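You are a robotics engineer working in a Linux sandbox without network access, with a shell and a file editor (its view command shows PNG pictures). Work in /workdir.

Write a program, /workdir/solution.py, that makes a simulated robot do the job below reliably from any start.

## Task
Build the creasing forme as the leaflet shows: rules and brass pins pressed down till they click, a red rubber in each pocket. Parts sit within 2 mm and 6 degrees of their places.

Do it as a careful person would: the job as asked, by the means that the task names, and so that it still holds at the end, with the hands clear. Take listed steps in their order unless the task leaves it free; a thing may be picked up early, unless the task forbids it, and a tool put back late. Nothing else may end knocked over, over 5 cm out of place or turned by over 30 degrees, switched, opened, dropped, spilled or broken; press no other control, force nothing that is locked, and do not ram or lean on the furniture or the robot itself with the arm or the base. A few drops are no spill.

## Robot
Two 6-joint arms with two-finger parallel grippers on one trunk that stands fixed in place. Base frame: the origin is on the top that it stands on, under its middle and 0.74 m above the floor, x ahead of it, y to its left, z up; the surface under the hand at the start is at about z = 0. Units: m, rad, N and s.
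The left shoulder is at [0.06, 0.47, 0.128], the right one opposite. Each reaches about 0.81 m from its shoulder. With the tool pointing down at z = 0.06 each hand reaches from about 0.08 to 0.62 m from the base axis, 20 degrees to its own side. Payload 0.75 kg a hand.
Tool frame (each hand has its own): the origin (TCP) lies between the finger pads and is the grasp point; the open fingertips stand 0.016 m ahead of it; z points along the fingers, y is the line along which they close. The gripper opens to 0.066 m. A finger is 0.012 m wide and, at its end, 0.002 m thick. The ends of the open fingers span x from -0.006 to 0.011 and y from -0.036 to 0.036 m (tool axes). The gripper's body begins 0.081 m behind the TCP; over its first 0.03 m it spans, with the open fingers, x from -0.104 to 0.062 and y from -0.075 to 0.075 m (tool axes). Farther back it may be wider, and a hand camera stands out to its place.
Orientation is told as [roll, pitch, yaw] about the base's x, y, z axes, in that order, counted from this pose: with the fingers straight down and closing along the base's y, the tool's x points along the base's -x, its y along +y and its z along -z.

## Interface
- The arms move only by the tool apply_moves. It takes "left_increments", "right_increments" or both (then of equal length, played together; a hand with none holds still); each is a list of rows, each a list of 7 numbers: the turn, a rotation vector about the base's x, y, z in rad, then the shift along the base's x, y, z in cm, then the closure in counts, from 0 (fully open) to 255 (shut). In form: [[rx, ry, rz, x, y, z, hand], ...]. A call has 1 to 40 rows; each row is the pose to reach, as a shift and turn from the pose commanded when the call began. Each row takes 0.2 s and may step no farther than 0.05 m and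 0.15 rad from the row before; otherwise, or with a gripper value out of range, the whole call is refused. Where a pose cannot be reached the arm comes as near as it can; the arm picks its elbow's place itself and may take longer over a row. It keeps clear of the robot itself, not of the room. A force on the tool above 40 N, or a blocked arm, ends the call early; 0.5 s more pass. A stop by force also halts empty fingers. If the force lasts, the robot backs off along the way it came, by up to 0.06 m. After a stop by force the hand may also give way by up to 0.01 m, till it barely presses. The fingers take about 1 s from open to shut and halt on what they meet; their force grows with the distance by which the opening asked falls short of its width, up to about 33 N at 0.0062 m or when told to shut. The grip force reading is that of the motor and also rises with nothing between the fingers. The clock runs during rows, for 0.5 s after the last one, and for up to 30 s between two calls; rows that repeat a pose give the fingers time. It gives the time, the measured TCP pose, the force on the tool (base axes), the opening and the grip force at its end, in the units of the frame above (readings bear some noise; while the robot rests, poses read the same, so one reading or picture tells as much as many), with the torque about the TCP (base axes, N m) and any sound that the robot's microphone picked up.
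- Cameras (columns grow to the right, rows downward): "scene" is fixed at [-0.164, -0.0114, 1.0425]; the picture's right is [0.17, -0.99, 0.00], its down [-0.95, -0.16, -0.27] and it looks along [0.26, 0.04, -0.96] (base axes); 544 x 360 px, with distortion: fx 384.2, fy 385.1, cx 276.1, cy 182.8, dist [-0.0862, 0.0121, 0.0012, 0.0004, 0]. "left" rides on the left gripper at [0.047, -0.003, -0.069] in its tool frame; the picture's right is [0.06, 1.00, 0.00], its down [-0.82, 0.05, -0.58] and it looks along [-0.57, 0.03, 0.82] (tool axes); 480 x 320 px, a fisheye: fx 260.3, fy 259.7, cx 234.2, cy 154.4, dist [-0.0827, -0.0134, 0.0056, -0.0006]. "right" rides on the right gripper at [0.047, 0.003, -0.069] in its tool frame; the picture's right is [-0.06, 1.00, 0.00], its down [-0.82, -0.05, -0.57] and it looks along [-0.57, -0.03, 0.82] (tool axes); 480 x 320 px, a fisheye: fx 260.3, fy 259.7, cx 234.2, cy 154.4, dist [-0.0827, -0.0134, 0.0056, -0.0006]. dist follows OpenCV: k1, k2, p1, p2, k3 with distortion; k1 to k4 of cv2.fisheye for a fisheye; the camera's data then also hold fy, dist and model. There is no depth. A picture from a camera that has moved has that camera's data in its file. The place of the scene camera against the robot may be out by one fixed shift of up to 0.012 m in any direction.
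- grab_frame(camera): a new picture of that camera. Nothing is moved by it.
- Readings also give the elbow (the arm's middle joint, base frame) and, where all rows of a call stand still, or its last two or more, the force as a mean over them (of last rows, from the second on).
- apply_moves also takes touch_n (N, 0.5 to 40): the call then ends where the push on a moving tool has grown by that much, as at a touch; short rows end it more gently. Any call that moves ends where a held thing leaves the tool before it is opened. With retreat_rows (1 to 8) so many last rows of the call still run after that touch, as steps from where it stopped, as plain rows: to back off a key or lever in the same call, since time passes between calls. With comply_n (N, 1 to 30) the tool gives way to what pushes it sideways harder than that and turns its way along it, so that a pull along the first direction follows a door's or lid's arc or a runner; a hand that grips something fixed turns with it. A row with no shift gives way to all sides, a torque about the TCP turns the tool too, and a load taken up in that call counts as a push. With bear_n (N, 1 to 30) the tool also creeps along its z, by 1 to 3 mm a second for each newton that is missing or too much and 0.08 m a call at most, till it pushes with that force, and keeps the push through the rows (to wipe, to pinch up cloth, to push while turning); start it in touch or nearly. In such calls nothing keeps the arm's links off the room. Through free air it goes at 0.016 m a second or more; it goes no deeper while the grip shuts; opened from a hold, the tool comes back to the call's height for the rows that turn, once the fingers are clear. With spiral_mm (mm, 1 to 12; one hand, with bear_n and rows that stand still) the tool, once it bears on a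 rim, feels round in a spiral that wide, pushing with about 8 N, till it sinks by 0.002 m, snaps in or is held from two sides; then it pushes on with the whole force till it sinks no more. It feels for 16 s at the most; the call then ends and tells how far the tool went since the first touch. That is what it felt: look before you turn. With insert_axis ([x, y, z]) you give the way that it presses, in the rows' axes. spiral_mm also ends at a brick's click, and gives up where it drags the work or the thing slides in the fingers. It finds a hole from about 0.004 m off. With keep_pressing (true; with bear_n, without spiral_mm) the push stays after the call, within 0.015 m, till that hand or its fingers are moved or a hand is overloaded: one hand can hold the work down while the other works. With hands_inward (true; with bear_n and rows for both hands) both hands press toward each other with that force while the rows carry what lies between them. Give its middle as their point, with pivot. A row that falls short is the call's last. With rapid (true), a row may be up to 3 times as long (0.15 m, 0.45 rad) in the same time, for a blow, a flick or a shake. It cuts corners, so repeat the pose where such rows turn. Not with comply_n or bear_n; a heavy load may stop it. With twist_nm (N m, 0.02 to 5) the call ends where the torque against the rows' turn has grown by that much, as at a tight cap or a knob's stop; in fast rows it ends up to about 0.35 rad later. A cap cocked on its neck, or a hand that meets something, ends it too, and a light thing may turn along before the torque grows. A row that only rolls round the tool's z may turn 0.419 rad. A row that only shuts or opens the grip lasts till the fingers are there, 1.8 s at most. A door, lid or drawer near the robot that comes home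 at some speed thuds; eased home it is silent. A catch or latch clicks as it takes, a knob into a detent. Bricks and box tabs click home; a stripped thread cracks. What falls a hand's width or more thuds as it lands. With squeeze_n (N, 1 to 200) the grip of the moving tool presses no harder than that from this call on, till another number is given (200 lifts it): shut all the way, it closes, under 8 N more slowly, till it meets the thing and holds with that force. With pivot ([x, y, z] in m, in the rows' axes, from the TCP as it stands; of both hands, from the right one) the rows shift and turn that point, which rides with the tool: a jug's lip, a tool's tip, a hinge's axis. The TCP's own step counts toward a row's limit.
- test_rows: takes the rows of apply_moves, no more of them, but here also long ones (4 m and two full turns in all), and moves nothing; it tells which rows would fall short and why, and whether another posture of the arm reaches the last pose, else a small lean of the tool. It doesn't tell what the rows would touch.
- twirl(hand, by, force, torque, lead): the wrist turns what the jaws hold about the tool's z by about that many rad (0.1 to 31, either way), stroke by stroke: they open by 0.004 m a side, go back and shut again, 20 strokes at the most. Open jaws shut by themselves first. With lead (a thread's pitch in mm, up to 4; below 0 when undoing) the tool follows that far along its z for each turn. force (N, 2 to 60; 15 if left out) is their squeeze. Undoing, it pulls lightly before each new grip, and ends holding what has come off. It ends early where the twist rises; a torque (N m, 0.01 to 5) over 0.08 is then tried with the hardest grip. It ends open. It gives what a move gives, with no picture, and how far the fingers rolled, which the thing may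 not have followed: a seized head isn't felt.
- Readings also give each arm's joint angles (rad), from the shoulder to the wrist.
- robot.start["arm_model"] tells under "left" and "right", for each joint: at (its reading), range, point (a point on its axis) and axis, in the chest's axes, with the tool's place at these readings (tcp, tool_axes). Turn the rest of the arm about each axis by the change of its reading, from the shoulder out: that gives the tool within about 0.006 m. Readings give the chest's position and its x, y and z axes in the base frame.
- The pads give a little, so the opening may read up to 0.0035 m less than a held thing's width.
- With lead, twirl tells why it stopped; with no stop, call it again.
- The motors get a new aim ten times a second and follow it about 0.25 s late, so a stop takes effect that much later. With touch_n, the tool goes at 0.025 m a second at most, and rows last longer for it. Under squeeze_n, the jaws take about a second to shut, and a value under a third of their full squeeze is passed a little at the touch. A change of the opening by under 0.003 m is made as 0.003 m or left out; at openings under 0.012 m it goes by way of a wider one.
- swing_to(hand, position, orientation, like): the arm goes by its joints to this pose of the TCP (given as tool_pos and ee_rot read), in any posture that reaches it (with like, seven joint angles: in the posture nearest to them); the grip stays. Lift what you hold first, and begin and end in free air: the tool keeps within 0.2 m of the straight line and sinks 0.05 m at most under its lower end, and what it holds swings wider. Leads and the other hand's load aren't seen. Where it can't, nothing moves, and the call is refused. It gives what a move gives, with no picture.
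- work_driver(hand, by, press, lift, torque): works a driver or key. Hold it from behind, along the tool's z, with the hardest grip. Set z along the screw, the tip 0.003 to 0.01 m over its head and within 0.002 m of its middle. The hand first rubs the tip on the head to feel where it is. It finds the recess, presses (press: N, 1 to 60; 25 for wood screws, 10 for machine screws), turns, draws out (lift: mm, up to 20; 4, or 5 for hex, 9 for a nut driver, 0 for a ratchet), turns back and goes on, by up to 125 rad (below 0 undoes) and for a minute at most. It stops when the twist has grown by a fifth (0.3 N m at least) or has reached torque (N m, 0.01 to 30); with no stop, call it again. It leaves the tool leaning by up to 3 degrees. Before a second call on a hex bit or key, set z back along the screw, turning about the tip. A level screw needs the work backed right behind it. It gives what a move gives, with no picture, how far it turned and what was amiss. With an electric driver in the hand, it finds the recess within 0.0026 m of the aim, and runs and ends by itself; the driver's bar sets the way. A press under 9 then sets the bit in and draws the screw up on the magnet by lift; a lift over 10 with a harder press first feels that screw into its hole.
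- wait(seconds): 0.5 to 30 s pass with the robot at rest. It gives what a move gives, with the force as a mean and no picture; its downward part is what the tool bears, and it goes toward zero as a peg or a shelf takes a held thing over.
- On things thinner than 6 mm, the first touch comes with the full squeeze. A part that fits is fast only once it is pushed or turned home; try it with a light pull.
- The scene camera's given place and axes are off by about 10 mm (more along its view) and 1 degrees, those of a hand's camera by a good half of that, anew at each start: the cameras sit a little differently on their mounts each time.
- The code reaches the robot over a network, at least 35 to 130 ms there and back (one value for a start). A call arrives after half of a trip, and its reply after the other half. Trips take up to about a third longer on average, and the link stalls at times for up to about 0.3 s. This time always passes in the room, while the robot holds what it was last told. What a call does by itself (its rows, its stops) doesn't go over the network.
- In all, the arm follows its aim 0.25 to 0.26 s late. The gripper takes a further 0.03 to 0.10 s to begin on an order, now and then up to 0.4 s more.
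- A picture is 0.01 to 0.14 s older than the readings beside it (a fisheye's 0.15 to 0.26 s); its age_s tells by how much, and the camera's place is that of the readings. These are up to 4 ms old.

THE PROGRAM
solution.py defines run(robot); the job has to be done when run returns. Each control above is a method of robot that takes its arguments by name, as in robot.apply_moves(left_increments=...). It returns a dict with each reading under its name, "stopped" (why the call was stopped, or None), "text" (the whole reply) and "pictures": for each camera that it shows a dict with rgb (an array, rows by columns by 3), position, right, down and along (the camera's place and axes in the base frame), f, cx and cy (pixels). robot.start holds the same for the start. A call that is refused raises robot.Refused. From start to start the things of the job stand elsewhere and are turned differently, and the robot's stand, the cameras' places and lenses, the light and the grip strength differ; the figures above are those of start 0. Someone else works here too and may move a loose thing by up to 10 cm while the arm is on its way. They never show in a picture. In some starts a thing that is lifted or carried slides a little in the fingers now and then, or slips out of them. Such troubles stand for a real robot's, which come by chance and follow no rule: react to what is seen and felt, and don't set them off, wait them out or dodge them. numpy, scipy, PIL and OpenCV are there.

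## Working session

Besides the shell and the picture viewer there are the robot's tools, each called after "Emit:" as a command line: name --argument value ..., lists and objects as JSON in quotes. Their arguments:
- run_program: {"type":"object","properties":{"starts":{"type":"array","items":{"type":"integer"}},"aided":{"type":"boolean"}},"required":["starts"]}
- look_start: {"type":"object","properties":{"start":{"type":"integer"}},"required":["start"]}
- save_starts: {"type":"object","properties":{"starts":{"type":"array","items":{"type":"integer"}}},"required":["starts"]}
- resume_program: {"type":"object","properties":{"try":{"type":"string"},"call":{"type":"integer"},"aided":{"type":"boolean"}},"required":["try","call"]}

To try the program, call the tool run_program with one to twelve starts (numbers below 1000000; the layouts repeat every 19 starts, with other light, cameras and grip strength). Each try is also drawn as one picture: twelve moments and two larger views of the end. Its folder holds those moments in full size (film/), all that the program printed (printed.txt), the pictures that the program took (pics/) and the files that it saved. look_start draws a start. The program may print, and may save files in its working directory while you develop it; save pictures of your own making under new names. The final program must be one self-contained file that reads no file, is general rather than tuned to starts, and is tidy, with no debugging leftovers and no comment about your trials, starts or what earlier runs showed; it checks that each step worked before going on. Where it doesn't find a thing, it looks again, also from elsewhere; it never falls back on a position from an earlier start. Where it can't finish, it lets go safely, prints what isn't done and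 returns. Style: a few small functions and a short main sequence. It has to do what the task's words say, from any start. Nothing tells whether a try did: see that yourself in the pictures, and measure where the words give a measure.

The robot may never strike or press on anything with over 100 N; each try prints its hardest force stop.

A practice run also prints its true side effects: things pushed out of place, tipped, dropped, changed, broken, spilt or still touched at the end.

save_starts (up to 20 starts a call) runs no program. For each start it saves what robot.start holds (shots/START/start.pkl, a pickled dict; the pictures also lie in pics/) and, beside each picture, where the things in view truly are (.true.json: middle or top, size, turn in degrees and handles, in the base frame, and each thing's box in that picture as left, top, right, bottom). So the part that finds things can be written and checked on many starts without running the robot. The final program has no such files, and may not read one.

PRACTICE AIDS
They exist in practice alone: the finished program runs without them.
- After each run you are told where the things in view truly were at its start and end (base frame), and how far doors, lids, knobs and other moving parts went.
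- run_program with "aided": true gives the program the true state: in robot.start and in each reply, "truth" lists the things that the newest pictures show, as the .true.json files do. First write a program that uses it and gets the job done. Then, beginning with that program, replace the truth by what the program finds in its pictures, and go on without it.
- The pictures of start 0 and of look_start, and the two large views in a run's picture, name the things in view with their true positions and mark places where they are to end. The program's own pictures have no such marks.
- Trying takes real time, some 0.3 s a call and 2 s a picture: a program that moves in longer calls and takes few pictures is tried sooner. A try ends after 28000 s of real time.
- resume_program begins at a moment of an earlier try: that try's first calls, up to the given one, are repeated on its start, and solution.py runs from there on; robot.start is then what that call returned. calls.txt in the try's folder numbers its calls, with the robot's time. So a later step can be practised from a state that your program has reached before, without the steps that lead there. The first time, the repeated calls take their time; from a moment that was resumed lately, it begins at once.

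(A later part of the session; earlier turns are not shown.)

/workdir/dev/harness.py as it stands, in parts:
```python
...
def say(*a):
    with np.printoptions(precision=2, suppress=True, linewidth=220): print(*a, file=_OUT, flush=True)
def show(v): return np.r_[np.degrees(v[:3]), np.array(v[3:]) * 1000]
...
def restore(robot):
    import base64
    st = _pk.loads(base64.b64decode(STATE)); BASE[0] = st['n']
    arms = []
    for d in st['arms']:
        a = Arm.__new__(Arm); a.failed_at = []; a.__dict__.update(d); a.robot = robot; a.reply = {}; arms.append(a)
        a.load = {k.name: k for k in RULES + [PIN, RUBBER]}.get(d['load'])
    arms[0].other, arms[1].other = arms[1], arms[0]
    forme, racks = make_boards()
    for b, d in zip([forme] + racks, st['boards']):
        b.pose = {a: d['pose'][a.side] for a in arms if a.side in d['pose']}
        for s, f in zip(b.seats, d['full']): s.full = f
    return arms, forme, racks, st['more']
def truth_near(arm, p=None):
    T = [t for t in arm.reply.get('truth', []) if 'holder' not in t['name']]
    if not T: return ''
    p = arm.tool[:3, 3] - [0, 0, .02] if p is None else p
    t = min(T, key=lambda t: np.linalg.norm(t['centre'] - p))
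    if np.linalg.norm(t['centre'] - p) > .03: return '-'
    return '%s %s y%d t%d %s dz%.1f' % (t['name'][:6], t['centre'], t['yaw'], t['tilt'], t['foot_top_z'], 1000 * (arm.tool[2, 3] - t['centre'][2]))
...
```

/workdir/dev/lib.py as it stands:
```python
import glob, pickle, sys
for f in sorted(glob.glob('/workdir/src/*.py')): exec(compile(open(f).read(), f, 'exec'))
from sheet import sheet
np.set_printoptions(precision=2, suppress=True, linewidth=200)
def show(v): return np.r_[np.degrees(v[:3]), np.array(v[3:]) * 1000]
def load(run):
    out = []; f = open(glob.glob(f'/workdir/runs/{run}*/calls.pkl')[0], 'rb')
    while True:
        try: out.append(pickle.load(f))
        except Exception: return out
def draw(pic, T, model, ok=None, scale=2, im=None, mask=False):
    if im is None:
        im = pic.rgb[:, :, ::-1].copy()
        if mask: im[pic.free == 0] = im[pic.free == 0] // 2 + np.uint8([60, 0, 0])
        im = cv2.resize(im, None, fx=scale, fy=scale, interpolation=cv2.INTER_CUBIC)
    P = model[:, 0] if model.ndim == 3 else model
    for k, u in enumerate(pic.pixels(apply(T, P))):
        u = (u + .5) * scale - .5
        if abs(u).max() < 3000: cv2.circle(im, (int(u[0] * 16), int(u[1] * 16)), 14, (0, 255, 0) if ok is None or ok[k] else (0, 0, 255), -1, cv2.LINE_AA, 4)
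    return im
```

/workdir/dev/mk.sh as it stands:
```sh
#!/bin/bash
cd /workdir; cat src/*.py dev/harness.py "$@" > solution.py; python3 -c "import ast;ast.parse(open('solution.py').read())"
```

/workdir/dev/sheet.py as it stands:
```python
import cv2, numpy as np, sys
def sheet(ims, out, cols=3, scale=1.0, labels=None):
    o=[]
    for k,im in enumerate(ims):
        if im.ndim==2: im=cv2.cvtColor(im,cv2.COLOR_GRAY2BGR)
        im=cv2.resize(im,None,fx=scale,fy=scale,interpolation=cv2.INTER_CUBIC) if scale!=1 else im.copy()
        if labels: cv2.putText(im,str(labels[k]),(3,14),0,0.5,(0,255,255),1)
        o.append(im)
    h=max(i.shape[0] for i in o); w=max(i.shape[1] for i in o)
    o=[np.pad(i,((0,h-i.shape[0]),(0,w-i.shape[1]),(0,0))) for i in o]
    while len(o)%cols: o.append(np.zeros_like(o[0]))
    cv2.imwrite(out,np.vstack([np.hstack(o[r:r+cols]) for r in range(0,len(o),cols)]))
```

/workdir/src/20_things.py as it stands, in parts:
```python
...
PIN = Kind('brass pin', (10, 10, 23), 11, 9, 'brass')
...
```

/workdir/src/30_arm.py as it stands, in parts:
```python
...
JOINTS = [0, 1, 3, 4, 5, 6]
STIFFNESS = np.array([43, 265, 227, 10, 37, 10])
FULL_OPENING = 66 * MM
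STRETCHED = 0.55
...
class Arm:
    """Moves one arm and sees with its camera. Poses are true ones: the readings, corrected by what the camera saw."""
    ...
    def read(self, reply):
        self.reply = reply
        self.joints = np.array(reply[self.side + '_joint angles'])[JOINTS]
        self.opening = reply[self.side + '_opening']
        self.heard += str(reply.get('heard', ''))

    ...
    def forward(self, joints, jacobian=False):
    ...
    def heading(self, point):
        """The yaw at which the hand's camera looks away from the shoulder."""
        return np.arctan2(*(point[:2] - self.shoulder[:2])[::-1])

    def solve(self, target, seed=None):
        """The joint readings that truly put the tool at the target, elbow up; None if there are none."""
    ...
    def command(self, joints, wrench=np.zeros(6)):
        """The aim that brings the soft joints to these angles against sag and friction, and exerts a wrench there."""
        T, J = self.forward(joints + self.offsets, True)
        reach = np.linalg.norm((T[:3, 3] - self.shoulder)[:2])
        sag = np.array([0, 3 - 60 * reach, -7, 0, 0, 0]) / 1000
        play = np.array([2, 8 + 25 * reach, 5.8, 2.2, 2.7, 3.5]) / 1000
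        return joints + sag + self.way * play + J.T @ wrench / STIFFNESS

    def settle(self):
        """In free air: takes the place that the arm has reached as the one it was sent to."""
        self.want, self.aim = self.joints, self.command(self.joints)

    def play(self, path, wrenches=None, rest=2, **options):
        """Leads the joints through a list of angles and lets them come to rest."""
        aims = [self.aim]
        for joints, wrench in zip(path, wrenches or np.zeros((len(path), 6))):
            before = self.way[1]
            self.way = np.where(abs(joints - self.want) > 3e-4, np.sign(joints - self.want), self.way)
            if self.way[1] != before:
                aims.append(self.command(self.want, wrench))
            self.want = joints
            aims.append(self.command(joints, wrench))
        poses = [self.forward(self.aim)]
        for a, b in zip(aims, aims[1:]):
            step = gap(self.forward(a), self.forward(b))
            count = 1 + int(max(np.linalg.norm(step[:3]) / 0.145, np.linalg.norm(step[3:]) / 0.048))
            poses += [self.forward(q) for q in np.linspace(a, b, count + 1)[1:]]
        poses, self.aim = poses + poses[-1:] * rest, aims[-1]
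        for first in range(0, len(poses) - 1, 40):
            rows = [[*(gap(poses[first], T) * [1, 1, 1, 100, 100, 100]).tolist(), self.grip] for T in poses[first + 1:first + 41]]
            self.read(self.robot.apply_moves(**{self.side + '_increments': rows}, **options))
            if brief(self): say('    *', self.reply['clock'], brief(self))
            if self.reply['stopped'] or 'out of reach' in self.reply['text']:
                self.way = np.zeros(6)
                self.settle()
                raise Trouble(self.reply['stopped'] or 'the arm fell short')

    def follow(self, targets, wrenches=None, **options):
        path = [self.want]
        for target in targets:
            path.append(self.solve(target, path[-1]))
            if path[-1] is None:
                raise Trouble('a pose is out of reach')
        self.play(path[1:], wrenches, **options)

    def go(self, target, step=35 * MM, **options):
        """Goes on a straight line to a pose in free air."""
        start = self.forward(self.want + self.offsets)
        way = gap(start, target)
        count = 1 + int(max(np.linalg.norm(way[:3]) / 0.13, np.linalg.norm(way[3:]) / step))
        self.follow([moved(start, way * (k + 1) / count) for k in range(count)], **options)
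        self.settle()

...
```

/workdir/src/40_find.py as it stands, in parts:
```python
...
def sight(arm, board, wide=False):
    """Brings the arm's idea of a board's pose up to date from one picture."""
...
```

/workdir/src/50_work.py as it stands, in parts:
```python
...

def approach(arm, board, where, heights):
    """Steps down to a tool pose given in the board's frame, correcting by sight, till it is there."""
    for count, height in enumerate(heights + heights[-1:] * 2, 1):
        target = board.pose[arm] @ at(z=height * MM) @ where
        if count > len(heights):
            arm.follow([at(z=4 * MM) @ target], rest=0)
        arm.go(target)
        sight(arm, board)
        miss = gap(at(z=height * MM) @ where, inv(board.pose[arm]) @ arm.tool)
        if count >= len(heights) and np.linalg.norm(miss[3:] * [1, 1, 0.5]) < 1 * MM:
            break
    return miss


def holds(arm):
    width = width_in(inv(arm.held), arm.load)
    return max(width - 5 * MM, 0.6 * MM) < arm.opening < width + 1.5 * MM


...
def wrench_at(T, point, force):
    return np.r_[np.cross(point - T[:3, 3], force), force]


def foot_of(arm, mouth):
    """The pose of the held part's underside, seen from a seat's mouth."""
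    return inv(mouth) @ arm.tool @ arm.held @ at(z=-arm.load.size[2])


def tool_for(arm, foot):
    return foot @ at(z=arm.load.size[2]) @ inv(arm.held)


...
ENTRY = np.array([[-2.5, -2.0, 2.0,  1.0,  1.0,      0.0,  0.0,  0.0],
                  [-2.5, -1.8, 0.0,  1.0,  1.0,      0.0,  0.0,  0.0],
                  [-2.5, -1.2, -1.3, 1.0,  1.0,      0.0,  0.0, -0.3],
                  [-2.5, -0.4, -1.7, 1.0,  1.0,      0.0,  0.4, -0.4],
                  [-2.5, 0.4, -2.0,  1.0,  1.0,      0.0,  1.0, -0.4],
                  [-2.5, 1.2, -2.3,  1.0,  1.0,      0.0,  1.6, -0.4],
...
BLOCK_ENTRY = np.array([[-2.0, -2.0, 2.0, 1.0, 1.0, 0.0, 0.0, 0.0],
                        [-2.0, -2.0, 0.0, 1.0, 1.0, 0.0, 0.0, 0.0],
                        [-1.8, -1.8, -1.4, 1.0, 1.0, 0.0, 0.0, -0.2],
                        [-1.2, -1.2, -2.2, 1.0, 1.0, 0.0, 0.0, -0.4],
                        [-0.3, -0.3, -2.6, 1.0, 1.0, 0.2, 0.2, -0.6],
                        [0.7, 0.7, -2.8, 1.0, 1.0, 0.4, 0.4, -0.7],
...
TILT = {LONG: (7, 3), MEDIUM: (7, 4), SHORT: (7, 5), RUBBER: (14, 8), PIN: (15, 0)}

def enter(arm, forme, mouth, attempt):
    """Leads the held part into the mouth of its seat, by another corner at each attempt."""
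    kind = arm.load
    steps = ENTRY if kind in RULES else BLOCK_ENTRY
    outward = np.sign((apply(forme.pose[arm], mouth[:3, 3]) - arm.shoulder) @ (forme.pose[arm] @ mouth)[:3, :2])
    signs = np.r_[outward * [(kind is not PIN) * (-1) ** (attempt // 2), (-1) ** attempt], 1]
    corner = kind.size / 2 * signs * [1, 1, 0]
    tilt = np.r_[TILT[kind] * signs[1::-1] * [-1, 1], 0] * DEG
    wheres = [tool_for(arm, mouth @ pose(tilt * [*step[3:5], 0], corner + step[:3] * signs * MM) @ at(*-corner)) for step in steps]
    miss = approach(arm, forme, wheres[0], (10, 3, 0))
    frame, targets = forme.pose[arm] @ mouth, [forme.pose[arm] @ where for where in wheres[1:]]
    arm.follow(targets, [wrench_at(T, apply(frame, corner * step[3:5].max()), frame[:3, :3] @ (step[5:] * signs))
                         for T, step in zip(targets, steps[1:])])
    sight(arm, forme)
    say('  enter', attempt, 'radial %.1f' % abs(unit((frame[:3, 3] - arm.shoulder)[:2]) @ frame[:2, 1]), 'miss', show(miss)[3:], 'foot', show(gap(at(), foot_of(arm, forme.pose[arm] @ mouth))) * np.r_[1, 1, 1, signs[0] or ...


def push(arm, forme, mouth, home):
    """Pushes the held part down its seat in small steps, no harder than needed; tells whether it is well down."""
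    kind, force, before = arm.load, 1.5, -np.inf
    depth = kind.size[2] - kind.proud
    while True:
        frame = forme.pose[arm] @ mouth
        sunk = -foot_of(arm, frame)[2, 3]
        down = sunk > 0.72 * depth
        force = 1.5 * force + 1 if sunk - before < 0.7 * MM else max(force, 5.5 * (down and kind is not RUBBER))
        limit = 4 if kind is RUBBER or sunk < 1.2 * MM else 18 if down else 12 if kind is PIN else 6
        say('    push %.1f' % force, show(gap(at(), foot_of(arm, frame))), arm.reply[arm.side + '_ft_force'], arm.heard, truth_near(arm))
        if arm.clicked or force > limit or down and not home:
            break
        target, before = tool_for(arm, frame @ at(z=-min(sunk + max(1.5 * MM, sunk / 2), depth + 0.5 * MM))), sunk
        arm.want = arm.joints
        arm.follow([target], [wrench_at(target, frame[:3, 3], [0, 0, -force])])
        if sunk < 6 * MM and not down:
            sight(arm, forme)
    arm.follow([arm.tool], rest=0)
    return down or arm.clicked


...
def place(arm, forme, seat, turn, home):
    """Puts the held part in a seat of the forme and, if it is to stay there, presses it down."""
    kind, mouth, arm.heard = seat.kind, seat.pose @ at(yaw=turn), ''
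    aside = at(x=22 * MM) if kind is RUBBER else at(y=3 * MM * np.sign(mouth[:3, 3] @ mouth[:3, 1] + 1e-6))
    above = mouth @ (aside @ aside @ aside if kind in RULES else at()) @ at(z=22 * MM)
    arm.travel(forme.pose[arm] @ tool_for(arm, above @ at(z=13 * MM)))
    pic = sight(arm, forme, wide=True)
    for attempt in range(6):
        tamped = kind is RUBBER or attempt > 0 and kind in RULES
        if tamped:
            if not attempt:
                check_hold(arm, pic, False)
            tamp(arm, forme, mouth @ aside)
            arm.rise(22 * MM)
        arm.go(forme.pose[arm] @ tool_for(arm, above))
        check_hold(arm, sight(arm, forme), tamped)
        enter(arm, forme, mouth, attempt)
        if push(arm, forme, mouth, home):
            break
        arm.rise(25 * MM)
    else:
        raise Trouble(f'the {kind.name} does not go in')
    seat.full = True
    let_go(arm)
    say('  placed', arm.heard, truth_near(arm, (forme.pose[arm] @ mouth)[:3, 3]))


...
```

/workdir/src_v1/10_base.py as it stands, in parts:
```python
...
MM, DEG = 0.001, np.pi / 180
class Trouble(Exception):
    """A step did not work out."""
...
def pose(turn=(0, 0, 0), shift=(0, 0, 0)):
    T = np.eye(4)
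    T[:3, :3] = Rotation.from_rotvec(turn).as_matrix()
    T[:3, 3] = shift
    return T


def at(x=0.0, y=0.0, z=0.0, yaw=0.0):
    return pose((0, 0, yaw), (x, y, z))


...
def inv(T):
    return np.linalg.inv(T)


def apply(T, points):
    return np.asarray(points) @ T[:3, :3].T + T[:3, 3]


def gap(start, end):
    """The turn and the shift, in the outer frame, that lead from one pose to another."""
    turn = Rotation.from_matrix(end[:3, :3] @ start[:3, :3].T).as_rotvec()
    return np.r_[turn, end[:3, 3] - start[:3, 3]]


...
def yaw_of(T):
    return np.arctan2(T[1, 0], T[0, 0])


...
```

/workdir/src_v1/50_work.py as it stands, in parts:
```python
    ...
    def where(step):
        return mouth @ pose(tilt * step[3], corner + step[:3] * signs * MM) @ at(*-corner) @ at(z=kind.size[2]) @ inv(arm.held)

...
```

```bash
cd /workdir && grep -v '^      sight' runs/023_start0/out.txt | grep -v '^  hold' | cut -c1-170
```

```text
rubber 73 0.76 [  0.26  -0.06 -27.15  36.29 -90.87  15.69]
  pick rubber [-0.26 -0.22  0.59  0.24  0.12 -0.59] opening 0.0261
seat [-70.   0.] right
  tamp [ 0.04  0.07 -0.12  0.17 -0.74 -1.17] ejecti [0.197, 0.078, 0.026] y-90 t0 [0.017, 0.035] dz17.4
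  enter 0 radial 1.0 miss [ 0.78 -0.46 -4.98] foot [-0.15  0.32 -0.06  0.72  0.53 -3.48] ejecti [0.176, 0.08, 0.023] y-90 t0 [0.013, 0.032] dz17.0
  enter 1 radial 1.0 miss [-0.05  0.83 -0.03] foot [ 0.13 -0.07 -0.44  0.4  -0.58 -3.18] ejecti [0.175, 0.08, 0.023] y-91 t0 [0.014, 0.032] dz16.4
  enter 2 radial 1.0 miss [ 0.06 -1.09 -2.52] foot [-0.02 -0.33  0.21  0.67 -0.04 -0.29] ejecti [0.174, 0.079, 0.026] y-90 t2 [0.016, 0.035] dz17.5
  enter 3 radial 1.0 miss [-0.21  0.3  -0.52] foot [ 0.36 -0.03 -0.05  0.7  -0.24 -2.37] ejecti [0.174, 0.079, 0.024] y-90 t2 [0.014, 0.033] dz16.8
seat [-20.   0.] right
  tamp [-0.22  0.02  0.17 -0.12 -0.97 -0.86] ejecti [0.197, 0.028, 0.026] y-90 t0 [0.017, 0.035] dz17.5
  enter 0 radial 1.0 miss [ 0.22  0.42 -0.15] foot [-0.17 -0.22 -0.01  0.78  0.55 -2.89] ejecti [0.176, 0.03, 0.023] y-90 t0 [0.014, 0.032] dz16.8
  enter 1 radial 1.0 miss [ 0.84  0.18 -0.67] foot [ 0.46  0.21 -0.01 -0.01 -0.58 -1.65] ejecti [0.175, 0.029, 0.024] y-90 t1 [0.015, 0.034] dz17.8
  enter 2 radial 1.0 miss [-0.02 -0.59 -1.38] foot [-0.   -0.    0.18  4.08  1.18 -0.04] ejecti [0.171, 0.03, 0.026] y-90 t1 [0.017, 0.035] dz16.7
  enter 3 radial 1.0 miss [-0.49  0.53 -0.15] foot [ 0.41 -0.05  0.34  1.32 -0.14 -0.4 ] ejecti [0.174, 0.029, 0.026] y-90 t1 [0.016, 0.035] dz17.2
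seat [30.  0.] right
  tamp [-0.25  0.34 -0.01 -0.09 -1.22 -0.86] ejecti [0.197, -0.022, 0.026] y-90 t0 [0.017, 0.035] dz17.3
  enter 0 radial 1.0 miss [-0.16  0.38  0.42] foot [ 0.22  0.1   0.36  0.79  0.64 -3.39] ejecti [0.176, -0.02, 0.023] y-90 t0 [0.014, 0.032] dz17.6
  enter 1 radial 1.0 miss [-0.46  0.46 -0.24] foot [ 0.41  0.21 -0.28 -0.64 -0.55 -1.42] ejecti [0.174, -0.02, 0.025] y-90 t1 [0.015, 0.034] dz17.0
  enter 2 radial 1.0 miss [-0.32 -0.54  1.06] foot [ 0.06 -0.01  0.16  0.86  0.54 -3.32] ejecti [0.174, -0.021, 0.023] y-90 t1 [0.014, 0.032] dz16.9
  enter 3 radial 1.0 miss [-0.05 -0.13  1.79] foot [-0.2   0.05  0.17  0.9  -0.39 -3.69] ejecti [0.174, -0.021, 0.022] y-90 t2 [0.013, 0.031] dz18.0
seat [80.  0.] right
  tamp [-0.36  0.04  0.3   0.06 -1.22 -0.7 ] ejecti [0.197, -0.072, 0.026] y-90 t2 [0.017, 0.036] dz17.6
  enter 0 radial 1.0 miss [0.01 0.23 0.34] foot [ 0.35 -0.25  0.14  0.71  0.48 -1.61] ejecti [0.176, -0.071, 0.025] y-90 t3 [0.015, 0.034] dz17.8
  enter 1 radial 1.0 miss [0.23 0.46 0.09] foot [ 0.6   0.11  0.04 -0.43 -0.56 -2.84] ejecti [0.175, -0.071, 0.023] y-90 t3 [0.014, 0.033] dz17.6
  enter 2 radial 1.0 miss [-0.16  0.11  1.25] foot [ 0.05  0.04  0.08  0.82  0.56 -3.1 ] ejecti [0.174, -0.071, 0.023] y-90 t2 [0.014, 0.033] dz17.6
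  enter 3 radial 1.0 miss [ 0.8  -0.47 -0.7 ] foot [ 0.1  -0.06  0.08  0.86 -0.43 -2.51] ejecti [0.174, -0.071, 0.024] y-90 t3 [0.014, 0.033] dz17.5
  tamp [-0.35  0.    0.12  0.37 -0.56 -0.93] ejecti [0.197, -0.072, 0.026] y-90 t2 [0.017, 0.036] dz17.7
  enter 0 radial 1.0 miss [-0.16  0.22  1.19] foot [ 0.35 -0.3   0.01  0.79  0.56 -3.26] ejecti [0.176, -0.071, 0.023] y-90 t2 [0.014, 0.032] dz17.6
    push 1.5 [ 0.35 -0.3   0.01  0.79  0.56 -3.26] [5.2, 14.1, -4.7]  ejecti [0.176, -0.071, 0.023] y-90 t2 [0.014, 0.032] dz17.6
    push 1.5 [ 0.1  -0.28  0.07  0.39  0.59 -4.95] [-3.1, -11.0, 0.7]  ejecti [0.175, -0.071, 0.021] y-90 t2 [0.012, 0.031] dz18.1
    push 3.2 [ 0.05 -0.26  0.07  0.23  0.06 -5.49] [4.2, 9.8, 12.8]  ejecti [0.175, -0.071, 0.021] y-90 t2 [0.012, 0.031] dz17.5
    push 5.9 [ 0.05 -0.26  0.07  0.23  0.06 -5.49] [-2.7, -8.4, 4.5]  ejecti [0.175, -0.071, 0.021] y-90 t2 [0.012, 0.031] dz17.5
  placed  ejecti [0.175, -0.07, 0.021] y-90 t0 [0.012, 0.03] dz62.0
  pick brass pin [-0.38 -0.24  0.14 -0.25  0.42 -0.28] opening 0.0086
seat [119.  18.] left
  enter 0 radial 0.0 miss [-0.36  0.19  0.24] foot [ 0.49 -0.27  0.07 -0.15  0.31 -2.49] -
  enter 1 radial 0.0 miss [ 0.1  -0.05 -0.81] foot [-0.34 -0.02  0.02 -0.27 -0.05 -1.67] -
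seat [100. -88.] left
  enter 0 radial 0.7 miss [0.19 0.41 1.18] foot [ 0.41  0.17 -0.45 -0.47  1.35 -0.4 ] -
  enter 1 radial 0.7 miss [ 0.68 -0.22  0.2 ] foot [ 0.07  0.07 -0.43 -0.58  0.58 -3.42] -
seat [-85. -88.] left
  enter 0 radial 0.0 miss [-0.08  0.98 -0.15] foot [ 0.25 -0.21 -0.23 -0.01  0.65 -2.7 ] -
  enter 1 radial 0.0 miss [-0.09  0.    0.13] foot [-0.43 -0.18  0.42 -0.26  0.08 -2.72] -
seat [119.  18.] left
  enter 0 radial 0.0 miss [-0.81  1.37 -0.84] foot [-0.17 -0.1   0.04 -0.2   1.09  1.  ] -
  enter 1 radial 0.0 miss [-0.65  0.42 -0.38] foot [-0.09  0.3  -0.15 -0.15  0.22 -1.48] -
seat [100. -88.] left
  enter 0 radial 0.6 miss [ 0.3  -1.73 -1.12] foot [ 0.28 -0.13  0.13 -1.13  3.68 -0.32] -
  enter 1 radial 0.6 miss [ 0.66 -0.24  0.6 ] foot [ 0.56 -0.38 -0.33  0.96  1.58 -0.28] -
seat [-85. -88.] left
  enter 0 radial 0.0 miss [ 0.09 -0.2  -0.22] foot [ 0.28 -0.09 -0.26  0.43  0.43 -2.83] -
  enter 1 radial 0.0 miss [-0.17 -0.09  0.34] foot [-0.08  0.19 -0.14 -0.43  0.12 -3.08] -
  enter 0 radial 0.0 miss [ 0.09 -0.11 -0.32] foot [ 0.38 -0.02  0.13 -0.52  0.09 -2.62] -
    push 1.5 [ 0.38 -0.02  0.13 -0.52 -0.09 -2.62] [0.8, -12.0, -2.4]  -
    push 1.5 [ 0.48 -0.11  0.13 -0.46 -0.17 -3.44] [-0.7, -0.1, 7.9]  -
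    push 3.2 [ 0.14 -0.12  0.11 -0.39 -0.17 -3.97] [-1.8, 9.7, 6.1]  -
    push 3.2 [ 0.37 -0.01  0.09 -0.3  -0.03 -5.77] [-2.3, 11.7, 5.0]  -
    push 3.2 [ 0.38 -0.23  0.01 -0.33 -0.17 -7.1 ] [-0.6, 1.4, 9.3]  -
    push 5.5 [ 0.39 -0.05 -0.05 -0.46 -0.16 -8.91] [-1.5, 9.6, 9.2]  -
    * 907.9 heard: snap
    push 5.5 [  0.31  -0.17   0.02  -0.1    0.28 -10.92] [-0.1, -2.1, 12.2] snap -
  placed snap -
```

```bash
cd /workdir && cat > dev/fr3.py <<'EOF'
import sys; sys.path.insert(0,'/workdir/dev')
from lib import *
L0=load('015_start0'); L=load(sys.argv[1]); lo,hi=int(sys.argv[2]),int(sys.argv[3])
class R: start=L0[0][2]
arms={s:Arm(R,s) for s in ('left','right')}; q={}
i=0
for n,k,r in L[1:]:
    if n!='apply_moves': continue
    i+=1
    s='left' if 'left_increments' in k else 'right'; a=arms[s]; rows=np.array(k[s+'_increments'])
    qn=np.array(r[s+'_joint angles'])[JOINTS]
    if s in q and lo<=i<hi:
        F,J=a.forward(q[s],True)
        dq=[np.linalg.solve(J,np.r_[row[3:6]/100,row[:3]][[3,4,5,0,1,2]])*1000 for row in rows]
        print(i,s,'z%.1f'%(a.forward(qn)[2,3]*1000),'cmd sh',np.round([d[1] for d in dq]).astype(int).tolist()[:12],'cmd',np.round(dq[-1]).astype(int),'got',np.round((qn-q[s])*1000).astype(int))
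    q[s]=qn
EOF
python3 dev/fr3.py 023_start0 8 45 | cut -c1-190; grep -n '' runs/023_start0/out.txt | sed -n 6,40p | cut -c1-120
```

```text
8 right z77.7 cmd sh [-36, -41, -50, -62, -75, -163] cmd [   0 -163  -60   31  180  -38] got [  -2 -105  -70   17  173  -21]
9 right z79.8 cmd sh [-15, -37, -3, 46, 88, 164, 237, 346, 412, 475, 475, 475] cmd [ -465   475  -597   154    53 -1070] got [-316  597 -948  164  337 -902]
10 right z53.6 cmd sh [19, 37, 37, 37] cmd [-42  37  37   9 -71 -37] got [-40  42  14   9 -62 -37]
11 right z55.1 cmd sh [-48, -55] cmd [ -1 -55  10   3   7  -1] got [ 0 -7  7  0  7  0]
12 right z51.4 cmd sh [48, 52, 52, 52] cmd [  0  52   1   0 -13   0] got [  0   5   4   3 -13   2]
13 right z42.7 cmd sh [2, 7, 11, 14, 17, 17, 17] cmd [ -1  17  26  -3 -27  -6] got [ -2   5  21   2 -28  -5]
14 right z57.7 cmd sh [-49, -51, -56, -63, -70, -77] cmd [  0 -77 -29  -5  55  10] got [  0 -15 -25  -3  52   0]
15 right z65.2 cmd sh [-28, -28, -28] cmd [ 44 -28  40  -3 -20  41] got [ 42 -23  16 -11  -2  48]
16 right z58.8 cmd sh [47, 125, 204, 282, 282, 282] cmd [ -36  282 -442   88  466  -42] got [ -26  358 -648   77  557   13]
17 right z53.0 cmd sh [-54, -61, -61, -61] cmd [ -3 -61  64   2 -42 -17] got [ -5 -14  47   5 -38 -18]
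18 right z46.6 cmd sh [53, 58, 58, 58] cmd [  5  58 -15  -6   6  17] got [ 2 15 -7 -3  8 14]
19 right z58.4 cmd sh [-55, -73] cmd [  1 -73  17   7  -9 -14] got [  0 -12 -17   7   7  -2]
20 right z58.2 cmd sh [1, 1, 1] cmd [  0   1  24  -5 -18  -1] got [  0 -10  19  -6 -17  -7]
21 right z48.8 cmd sh [53, 65] cmd [  0  65 -33   0  25  13] got [  0  26 -17   2  19  11]
22 right z44.3 cmd sh [-55, -56, -56, -56] cmd [  0 -56  47  -1 -29 -10] got [  0 -14  42  -2 -30  -9]
23 right z39.3 cmd sh [-7, 50, 52, 59, 71, 83, 33, -129, -288, -449, -609, -609] cmd [  21 -609 1189  -90 -847  -83] got [  26 -323  624  -69 -581  -14]
24 right z61.7 cmd sh [-4, -9, -16, -23, -34] cmd [  0 -34 -36  -2  64   3] got [  0 -26 -31  -6  65   5]
25 right z64.1 cmd sh [-5, -5, -5] cmd [  3  -5  12   0 -13   1] got [ 1 -4  0  0 -6  2]
26 right z61.6 cmd sh [-54, -108, -162, -162, -162] cmd [ -79 -162  343  223 -381 -155] got [ -76 -125  288  290 -331 -227]
27 right z49.1 cmd sh [47, 58, 58, 58] cmd [ -4  58  12  10 -22 -16] got [ -6  15  19  16 -26 -26]
28 right z48.3 cmd sh [1, 1, 1] cmd [ 6  1  2 -6 -5 13] got [ 0  2  0  0 -6  0]
29 right z38.6 cmd sh [2, 4, 4, -41, -42, -44, 2, 25, 49, 74, 99, 99] cmd [  83   99 -241 -400  254  360] got [  82  138 -274 -307  302  260]
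30 right z61.3 cmd sh [-48, -51, -56, -63, -71, -81] cmd [  0 -81 -19  -1  56   2] got [  4 -24 -36  -7  72   7]
31 right z66.3 cmd sh [-2, -2, -2] cmd [ -8  -2  -5  11  -8 -20] got [ -9  -6  -4  17  -4 -21]
32 right z56.5 cmd sh [48, 109, 169, 230, 230, 230] cmd [  87  230 -339 -238  358  166] got [  77  259 -452 -201  416   84]
33 right z50.2 cmd sh [-50, -59, -59, -59] cmd [  2 -59  60  -1 -41  -8] got [  2 -12  44  -5 -35  -4]
34 right z43.6 cmd sh [50, 51, 51, 51] cmd [ 0 51 -3  8 -3 10] got [  0   0  22   5 -19   2]
35 right z53.4 cmd sh [-51, -58] cmd [  0 -58 -10  -7  15   3] got [  0  -2 -29  -1  28   7]
36 right z49.2 cmd sh [50, 51, 51, 51] cmd [  0  51  12   0 -13   1] got [  0   0  14  -2 -16   0]
37 right z51.8 cmd sh [0] cmd [ -5   0 -16   6  14 -15] got [  0   3 -14   0  16 -10]
38 right z44.9 cmd sh [2, 2, 2] cmd [  0   2  22   0 -17   9] got [  0   4  15   5 -18   3]
39 right z42.7 cmd sh [-50, -56, -6, -4, 0, 5, 11, -37, -122, -205, -289, -373] cmd [ -63 -373  635  165 -532   -8] got [ -70 -231  442  185 -434  -75]
40 right z65.3 cmd sh [-4, -9, -15, -23, -33] cmd [  0 -33 -37  -5  65   9] got [ -4 -22 -38   2  66   4]
41 right z65.5 cmd sh [48, 50, 50, 50] cmd [ 5 50 -9  7 -8 -9] got [ 2  1 -2  0 -5 -4]
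42 right z58.0 cmd sh [-47, -120, -192, -264, -264, -264] cmd [  28 -264  464  -84 -502   37] got [  35 -169  373 -122 -473   87]
43 right z45.2 cmd sh [47, 56, 56, 56] cmd [ -6  56  15   0 -28   1] got [  0  12  26   3 -37  -1]
44 right z44.7 cmd sh [3, 3, 3] cmd [ -2   3 -14   0  -1  -8] got [-3  4 -5  0  0 -6]
6:  pick rubber [-0.26 -0.22  0.59  0.24  0.12 -0.59] opening 0.0261
7:seat [-70.   0.] right
8:      sight forme 188 0.73 [-0.12 -0.09  0.01  0.27  0.54 -0.3 ]
9:  hold 58 [ 0.    0.   -0.    0.    0.    0.15] ejecti [0.175, 0.079, 0.063] y-90 t1 [0.054, 0.073] dz17.6
10:      sight forme 168 0.70 [-0.18 -0.03 -0.07  0.33  0.01  0.12]
11:      sight forme 172 0.70 [ 0.06 -0.02 -0.05  0.27  0.46  0.5 ]
12:      sight forme 156 0.70 [ 0.02 -0.01 -0.    0.03 -0.22 -0.68]
13:  tamp [ 0.04  0.07 -0.12  0.17 -0.74 -1.17] ejecti [0.197, 0.078, 0.026] y-90 t0 [0.017, 0.035] dz17.4
14:      sight forme 180 0.72 [0.09 0.08 0.01 0.16 0.17 0.06]
15:  hold 35 [ 0.   -0.   -0.    0.   -0.36 -0.  ] ejecti [0.175, 0.078, 0.049] y-90 t1 [0.04, 0.058] dz17.0
16:      sight forme 192 0.75 [-0.1  -0.01 -0.03 -0.17  0.25  0.38]
17:      sight forme 177 0.73 [ 0.04  0.01  0.06 -0.61  0.04  0.01]
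18:      sight forme 164 0.72 [-0.17 -0.1  -0.09  1.16 -0.41 -0.12]
19:      sight forme 188 0.74 [ 0.16  0.1   0.04 -0.78  0.48  0.61]
20:      sight forme 155 0.69 [ 0.07 -0.07  0.03  0.08  0.11  0.2 ]
21:      sight forme 170 0.73 [-0.34  0.1  -0.13  0.49 -0.72 -1.18]
22:  enter 0 radial 1.0 miss [ 0.78 -0.46 -4.98] foot [-0.15  0.32 -0.06  0.72  0.53 -3.48] ejecti [0.176, 0.08, 0.023] 
23:      sight forme 178 0.71 [ 0.28 -0.1   0.25 -0.41 -0.25 -0.11]
24:  hold 33 [ 0.   -0.    0.    0.    0.16 -0.  ] ejecti [0.176, 0.079, 0.048] y-90 t0 [0.039, 0.057] dz16.9
25:      sight forme 182 0.73 [-0.04 -0.06 -0.12 -0.37  0.12 -0.68]
26:      sight forme 166 0.72 [ 0.06 -0.03  0.01  0.06  0.29  0.5 ]
27:      sight forme 160 0.70 [-0.16  0.06  0.05 -0.25 -0.53 -0.44]
28:      sight forme 161 0.70 [ 0.23 -0.01  0.06 -0.25  0.37  1.66]
29:  enter 1 radial 1.0 miss [-0.05  0.83 -0.03] foot [ 0.13 -0.07 -0.44  0.4  -0.58 -3.18] ejecti [0.175, 0.08, 0.023] 
30:      sight forme 178 0.71 [-0.11  0.02  0.05  0.65 -0.44 -1.78]
31:  hold 34 [ 0.   -0.    0.    0.    0.11 -0.  ] ejecti [0.176, 0.079, 0.049] y-90 t2 [0.04, 0.058] dz18.1
32:      sight forme 210 0.80 [ 0.1   0.14 -0.14  0.77  0.64  1.47]
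33:      sight forme 199 0.79 [-0.    0.07 -0.05 -0.02 -0.01  0.51]
34:      sight forme 174 0.76 [-0.01  0.06  0.04  0.15  0.48  0.37]
35:      sight forme 200 0.78 [ 0.04 -0.12 -0.03 -0.48  0.   -0.15]
36:      sight forme 180 0.77 [-0.17  0.09 -0.02  0.08 -0.48 -0.53]
37:      sight forme 161 0.68 [-0.01 -0.24  0.11 -0.49 -0.21 -1.17]
38:  enter 2 radial 1.0 miss [ 0.06 -1.09 -2.52] foot [-0.02 -0.33  0.21  0.67 -0.04 -0.29] ejecti [0.174, 0.079, 0.026]
39:      sight forme 178 0.71 [ 0.03  0.06 -0.04  0.04 -0.32 -0.09]
40:  hold 34 [ 0.   -0.    0.    0.    0.01 -0.  ] ejecti [0.175, 0.079, 0.048] y-90 t2 [0.039, 0.058] dz18.3
```

```bash
cd /workdir && python3 - <<'EOF'
p='src/50_work.py'; s=open(p).read()
a=s.index('def approach('); b=s.index('def holds(')
s=s[:a]+'''def approach(arm, board, where, heights):
    """Steps down to a tool pose given in the board's frame, correcting by sight, till it is there."""
    for count, height in enumerate(heights + heights[-1:] * 2, 1):
        arm.go(board.pose[arm] @ at(z=height * MM) @ where)
        sight(arm, board)
        miss = gap(at(z=height * MM) @ where, inv(board.pose[arm]) @ arm.tool)
        if count >= len(heights) and np.linalg.norm(miss[3:] * [1, 1, 0.7]) < 1.4 * MM:
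            break
    return miss


'''+s[b:]
a=s.index('def enter('); b=s.index('def push(')
s=s[:a]+'''def entries(arm, frame):
    """The ways within reach to lead the held part into the mouth at this pose, each as tool poses and wrenches."""
    kind, found = arm.load, []
    steps = ENTRY if kind in RULES else BLOCK_ENTRY
    spin = at(yaw=arm.heading(frame[:3, 3]) - yaw_of(frame)) if kind is PIN else at()
    frame = frame @ spin
    outward = np.where((frame[:3, 3] - arm.shoulder) @ frame[:3, :2] > 0, 1, -1)
    for way in ((0, 1), (0, -1)) if kind is PIN else ((1, 1), (1, -1), (-1, 1), (-1, -1)):
        signs = np.r_[outward * way, 1]
        corner, tilt = kind.size / 2 * signs * [1, 1, 0], np.r_[TILT[kind] * signs[1::-1] * [-1, 1], 0] * DEG
        poses = [tool_for(arm, frame @ pose(tilt * [*step[3:5], 0], corner + step[:3] * signs * MM) @ at(*-corner) @ inv(spin))
                 for step in steps]
        joints = arm.solve(at(z=12 * MM) @ poses[0], arm.want)
        if joints is not None and joints[2] > min(0.85, arm.want[2] - 0.1):
            found.append((poses, [wrench_at(T, apply(frame, corner * step[3:5].max()), frame[:3, :3] @ (step[5:] * signs))
                                  for T, step in zip(poses, steps)]))
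    if not found:
        raise Trouble(f'the {kind.name} cannot be tilted at its seat')
    return found


def enter(arm, forme, mouth, attempt):
    """Leads the held part into the mouth of its seat, by another corner at each attempt."""
    seen = forme.pose[arm]
    ways = entries(arm, seen @ mouth)
    poses, wrenches = ways[attempt % len(ways)]
    miss = approach(arm, forme, inv(seen) @ poses[0], (12, 6, 1.5))
    arm.follow([forme.pose[arm] @ inv(seen) @ T for T in poses], wrenches)
    sight(arm, forme)
    say('  enter', attempt, len(ways), 'q2 %.2f' % arm.joints[2], 'miss', show(miss)[3:], 'foot', show(gap(at(), foot_of(arm, forme.pose[arm] @ mouth))), truth_near(arm))


'''+s[b:]
s=s.replace("for attempt in range(6):","for attempt in range(8):")
s=s.replace("""        say('    push %.1f' % force, show(gap(at(), foot_of(arm, frame))), arm.reply[arm.side + '_ft_force'], arm.heard, truth_near(arm))
""","""        say('      push %.1f' % force, show(gap(at(), foot_of(arm, frame))), arm.reply[arm.side + '_ft_force'], arm.heard, truth_near(arm))
""")
s=s.replace("""    arm.follow([arm.tool], rest=0)
    return down""","""    say('  pushed %.1f sunk %.1f' % (force, sunk * 1000), arm.heard, truth_near(arm))
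    arm.follow([arm.tool], rest=0)
    return down""")
open(p,'w').write(s)
p='src/30_arm.py'; s=open(p).read()
s=s.replace("self.way = np.where(abs(joints - self.want) > 3e-4, np.sign(joints - self.want), self.way)",
"""self.turned = np.where(self.way * (joints - self.turned) > 0, joints, self.turned)
            self.way = np.where(abs(joints - self.turned) > SLACK, np.sign(joints - self.turned), self.way)""")
s=s.replace("FULL_OPENING = 66","SLACK = np.array([0.3, 2.5, 0.5, 0.3, 0.3, 0.3]) / 1000\nFULL_OPENING = 66")
s=s.replace("self.want, self.aim = self.joints, self.command(self.joints)","self.want, self.turned, self.aim = self.joints, self.joints, self.command(self.joints)")
open(p,'w').write(s)
p='src/50_work.py'; s=open(p).read()
s=s.replace("        arm.want = arm.joints\n","        arm.want = arm.turned = arm.joints\n")
open(p,'w').write(s)
p='dev/harness.py'; s=open(p).read()
s=s.replace("a.__dict__.update(d); a.robot","a.turned = d['want']; a.__dict__.update(d); a.robot")
open(p,'w').write(s)
EOF
sed -n '/def play/,/def follow/p' src/30_arm.py; dev/mk.sh; cat > dev/o.sh <<'EOF'
#!/bin/bash
# o.sh RUN [cols]
for d in /workdir/runs/$1*; do echo "== $d"; grep -v '^      ' $d/out.txt | grep -v -e '^checkpoint' -e 'heard: snap$' | cut -c1-${2:-170}; done
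EOF
chmod +x dev/o.sh
```

```text
    def play(self, path, wrenches=None, rest=2, **options):
        """Leads the joints through a list of angles and lets them come to rest."""
        aims = [self.aim]
        for joints, wrench in zip(path, wrenches or np.zeros((len(path), 6))):
            before = self.way[1]
            self.turned = np.where(self.way * (joints - self.turned) > 0, joints, self.turned)
            self.way = np.where(abs(joints - self.turned) > SLACK, np.sign(joints - self.turned), self.way)
            if self.way[1] != before:
                aims.append(self.command(self.want, wrench))
            self.want = joints
            aims.append(self.command(joints, wrench))
        poses = [self.forward(self.aim)]
        for a, b in zip(aims, aims[1:]):
            step = gap(self.forward(a), self.forward(b))
            count = 1 + int(max(np.linalg.norm(step[:3]) / 0.145, np.linalg.norm(step[3:]) / 0.048))
            poses += [self.forward(q) for q in np.linspace(a, b, count + 1)[1:]]
        poses, self.aim = poses + poses[-1:] * rest, aims[-1]
        for first in range(0, len(poses) - 1, 40):
            rows = [[*(gap(poses[first], T) * [1, 1, 1, 100, 100, 100]).tolist(), self.grip] for T in poses[first + 1:first + 41]]
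            self.read(self.robot.apply_moves(**{self.side + '_increments': rows}, **options))
            if brief(self): say('    *', self.reply['clock'], brief(self))
            if self.reply['stopped'] or 'out of reach' in self.reply['text']:
                self.way = np.zeros(6)
                self.settle()
                raise Trouble(self.reply['stopped'] or 'the arm fell short')

    def follow(self, targets, wrenches=None, **options):
```

Emit:
run_program --starts '[1,3,8]' --aided true

```text
start 1: the program ran to its end; ended at 1080 s after 935 calls; force stops 0; side effects: forme pin is still touched; picture: runs/024_start1/film.png
truly, at the start (base frame, m): ejection rubber middle [0.032, -0.115, 0.009], turned -63.0 degrees; ejection rubber middle [0.002, -0.272, 0.009], turned -66.0 degrees; ejection rubber middle [0.073, -0.222, 0.009], turned -53.0 degrees; ejection rubber middle [0.061, -0.329, 0.009], turned -67.0 degrees; long creasing rule middle [0.202, 0.383, 0.022], turned -54.0 degrees; long creasing rule middle [0.223, 0.354, 0.022], turned -54.0 degrees; long creasing rule middle [0.244, 0.325, 0.022], turned -54.0 degrees; long creasing rule middle [0.266, 0.296, 0.022], turned -54.0 degrees; medium creasing rule middle [0.176, -0.31, 0.022], turned -68.0 degrees; medium creasing rule middle [0.209, -0.297, 0.022], turned -68.0 degrees; medium creasing rule middle [0.242, -0.283, 0.022], turned -68.0 degrees; medium creasing rule middle [0.276, -0.27, 0.022], turned -68.0 degrees; short creasing rule middle [0.204, -0.379, 0.022], turned -68.0 degrees; short creasing rule middle [0.237, -0.365, 0.022], turned -68.0 degrees; short creasing rule middle [0.27, -0.352, 0.022], turned -68.0 degrees; short creasing rule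 middle [0.304, -0.338, 0.022], turned -68.0 degrees
truly, at the end (base frame, m): ejection rubber middle [0.175, 0.08, 0.021], turned -90.0 degrees; ejection rubber middle [0.175, -0.07, 0.021], turned -90.0 degrees; long creasing rule middle [0.203, 0.382, 0.022], turned -53.0 degrees; long creasing rule middle [0.224, 0.355, 0.022], turned -53.0 degrees; medium creasing rule middle [0.128, -0.02, 0.017], turned -90.0 degrees; medium creasing rule middle [0.09, -0.02, 0.017], turned -90.0 degrees; short creasing rule middle [0.222, -0.07, 0.017], turned -90.0 degrees; short creasing rule middle [0.128, -0.07, 0.017], turned -90.0 degrees; brass lay pin middle [0.093, -0.078, 0.034], turned -84.0 degrees; short rule holder middle [0.239, -0.319, 0.009], turned -68.0 degrees; leaflet middle [0.502, -0.036, 0.133], turned -92.0 degrees; long rule holder middle [0.218, 0.326, 0.009], turned -53.0 degrees

start 3: the program ran to its end; ended at 668 s after 636 calls; force stops 0; side effects: forme long is still touched; picture: runs/024_start3/film.png
truly, at the start (base frame, m): ejection rubber middle [0.346, 0.154, 0.009], turned 109.0 degrees; ejection rubber middle [0.243, 0.319, 0.009], turned 96.0 degrees; ejection rubber middle [0.293, 0.278, 0.009], turned 122.0 degrees; ejection rubber middle [0.185, 0.473, 0.009], turned 59.0 degrees; long creasing rule middle [0.105, -0.283, 0.022], turned 58.0 degrees; long creasing rule middle [0.125, -0.252, 0.022], turned 58.0 degrees; long creasing rule middle [0.144, -0.222, 0.022], turned 58.0 degrees; long creasing rule middle [0.163, -0.192, 0.022], turned 58.0 degrees; medium creasing rule middle [0.095, 0.236, 0.022], turned 85.0 degrees; medium creasing rule middle [0.059, 0.239, 0.022], turned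 85.0 degrees; medium creasing rule middle [0.023, 0.243, 0.022], turned 85.0 degrees; medium creasing rule middle [-0.013, 0.246, 0.022], turned 85.0 degrees; short creasing rule middle [0.101, 0.31, 0.022], turned 85.0 degrees; short creasing rule middle [0.066, 0.313, 0.022], turned 85.0 degrees; short creasing rule middle [0.03, 0.316, 0.022], turned 85.0 degrees; short creasing rule middle [-0.006, 0.32, 0.022], turned 85.0 degrees
truly, at the end (base frame, m): ejection rubber middle [0.346, 0.154, 0.009], turned 109.0 degrees; ejection rubber middle [0.243, 0.319, 0.009], turned 96.0 degrees; ejection rubber middle [0.293, 0.278, 0.009], turned 122.0 degrees; ejection rubber middle [0.185, 0.473, 0.009], turned 59.0 degrees; long creasing rule middle [0.175, 0.1, 0.017], turned -90.0 degrees; long creasing rule middle [0.176, 0.04, 0.046], turned -90.0 degrees; long creasing rule middle [0.143, -0.223, 0.022], turned 57.0 degrees; long creasing rule middle [0.163, -0.192, 0.022], turned 57.0 degrees; medium creasing rule middle [0.095, 0.236, 0.022], turned 85.0 degrees; medium creasing rule middle [0.059, 0.239, 0.022], turned 85.0 degrees; medium creasing rule middle [0.023, 0.243, 0.022], turned 85.0 degrees; medium creasing rule middle [-0.013, 0.246, 0.022], turned 85.0 degrees; short creasing rule middle [0.101, 0.31, 0.022], turned 85.0 degrees; short creasing rule middle [0.066, 0.313, 0.022], turned 85.0 degrees; short creasing rule middle [0.03, 0.316, 0.022], turned 85.0 degrees; short creasing rule middle [-0.006, 0.32, 0.022], turned 85.0 degrees

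start 8: the program ran to its end; ended at 323 s after 289 calls; force stops 2, the hardest at 40 N; side effects: forme medium is still touched; picture: runs/024_start8/film.png
truly, at the start (base frame, m): ejection rubber middle [0.017, -0.253, 0.009], turned -126.0 degrees; ejection rubber middle [0.003, -0.297, 0.009], turned -104.0 degrees; ejection rubber middle [0.124, -0.249, 0.009], turned -115.0 degrees; long creasing rule middle [0.203, 0.369, 0.022], turned -64.0 degrees; long creasing rule middle [0.218, 0.336, 0.022], turned -64.0 degrees; long creasing rule middle [0.234, 0.304, 0.022], turned -64.0 degrees; long creasing rule middle [0.249, 0.271, 0.022], turned -64.0 degrees; medium creasing rule middle [0.235, -0.243, 0.022], turned -121.0 degrees; medium creasing rule middle [0.266, -0.262, 0.022], turned -121.0 degrees; medium creasing rule middle [0.297, -0.28, 0.022], turned -121.0 degrees; medium creasing rule middle [0.328, -0.298, 0.022], turned -121.0 degrees; short creasing rule middle [0.197, -0.307, 0.022], turned -121.0 degrees; short creasing rule middle [0.228, -0.325, 0.022], turned -121.0 degrees; short creasing rule middle [0.259, -0.344, 0.022], turned -121.0 degrees; short creasing rule middle [0.29, -0.362, 0.022], turned -121.0 degrees; brass lay pin middle [0.137, 0.327, 0.022], turned -64.0 degrees
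truly, at the end (base frame, m): ejection rubber middle [0.017, -0.253, 0.009], turned -126.0 degrees; ejection rubber middle [0.003, -0.297, 0.009], turned -104.0 degrees; ejection rubber middle [0.124, -0.249, 0.009], turned -115.0 degrees; long creasing rule middle [0.175, 0.11, 0.017], turned -90.0 degrees; long creasing rule middle [0.175, -0.05, 0.017], turned -90.0 degrees; long creasing rule middle [0.175, 0.01, 0.017], turned -90.0 degrees; long creasing rule middle [0.175, 0.05, 0.017], turned -90.0 degrees; medium creasing rule middle [0.09, -0.02, 0.017], turned -90.0 degrees; medium creasing rule middle [0.26, 0.08, 0.017], turned -90.0 degrees; medium creasing rule middle [0.209, 0.081, 0.03], turned -89.0 degrees; medium creasing rule middle [0.329, -0.299, 0.022], turned -121.0 degrees; short creasing rule middle [0.198, -0.307, 0.022], turned -121.0 degrees; short creasing rule middle [0.229, -0.326, 0.022], turned -121.0 degrees; brass lay pin middle [0.157, 0.287, 0.022], turned -64.0 degrees; brass lay pin middle [0.176, 0.246, 0.022], turned -64.0 degrees; long rule holder middle [0.206, 0.311, 0.009], turned -64.0 degrees
```

```bash
cd /workdir && ls -la --time-style=full-iso runs/02[4-6]*/out.txt runs/02[4-6]*/solution.py; for d in runs/02[4-6]*; do echo == $d; cat $d/printed.txt | tail -5; grep -e TROUBLE -e END -e LOST -e 'NOT CL' -e '   not' -e '\*.*stop' -e '\*.*reach' $d/out.txt | cut -c1-250; done
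```

```text
-rw-r--r-- 1 agent agent 55394 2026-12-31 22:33:47.321616725 +0000 runs/024_start1/out.txt
-rw-r--r-- 1 agent agent 54341 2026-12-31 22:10:47.242114211 +0000 runs/024_start1/solution.py
-rw-r--r-- 1 agent agent 39841 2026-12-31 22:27:02.504173562 +0000 runs/024_start3/out.txt
-rw-r--r-- 1 agent agent 54341 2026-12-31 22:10:47.202142782 +0000 runs/024_start3/solution.py
-rw-r--r-- 1 agent agent 17946 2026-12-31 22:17:49.131576780 +0000 runs/024_start8/out.txt
-rw-r--r-- 1 agent agent 54341 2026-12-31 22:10:47.132070682 +0000 runs/024_start8/solution.py
== runs/024_start1
TROUBLE the long rule was not gripped
TROUBLE the long rule was not gripped
TROUBLE the long rule was not gripped
TROUBLE the long rule was not gripped
   not rack of short rules that is the other rack
TROUBLE the rack of long rules was not seen
LOST? 0.0087 []
TROUBLE the forme was not seen
== runs/024_start3
LOST? 0.0016 [([0.175, 0.1, 0.017], -90.0, 0, [0.005, 0.028]), ([0.17, 0.043, 0.049], -89.0, 0, [0.038, 0.061]), ([0.143, -0.223, 0.022], 57.0, 0, [0.01, 0.033]), ([0.163, -0.192, 0.022], 57.0, 0, [0.01, 0.033])]
TROUBLE the long rule does not go in
== runs/024_start8
   not rack of long rules that is the other rack
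   not rack of long rules the rack of long rules is not where it seemed to be
   not rack of long rules the rack of short rules is not where it seemed to be
    * 310.9 stopped in row 12 (right hand): the force on the tool passed its limit at 40 N (the readings are from after the stop); the commanded pose is now the measured one
LOST? 0.0016 [([0.09, -0.02, 0.017], -90.0, 0, [0.005, 0.028]), ([0.26, 0.08, 0.017], -90.0, 0, [0.005, 0.028]), ([0.211, 0.082, 0.029], -89.0, 1, [0.017, 0.041]), ([0.329, -0.299, 0.022], -121.0, 0, [0.01, 0.033])]
    * 323.2 stopped in row 12 (right hand): the force on the tool passed its limit at 40 N (the readings are from after the stop); the commanded pose is now the measured one
TROUBLE stopped in row 12 (right hand): the force on the tool passed its limit at 40 N (the readings are from after the stop); the commanded pose is now the measured one
```

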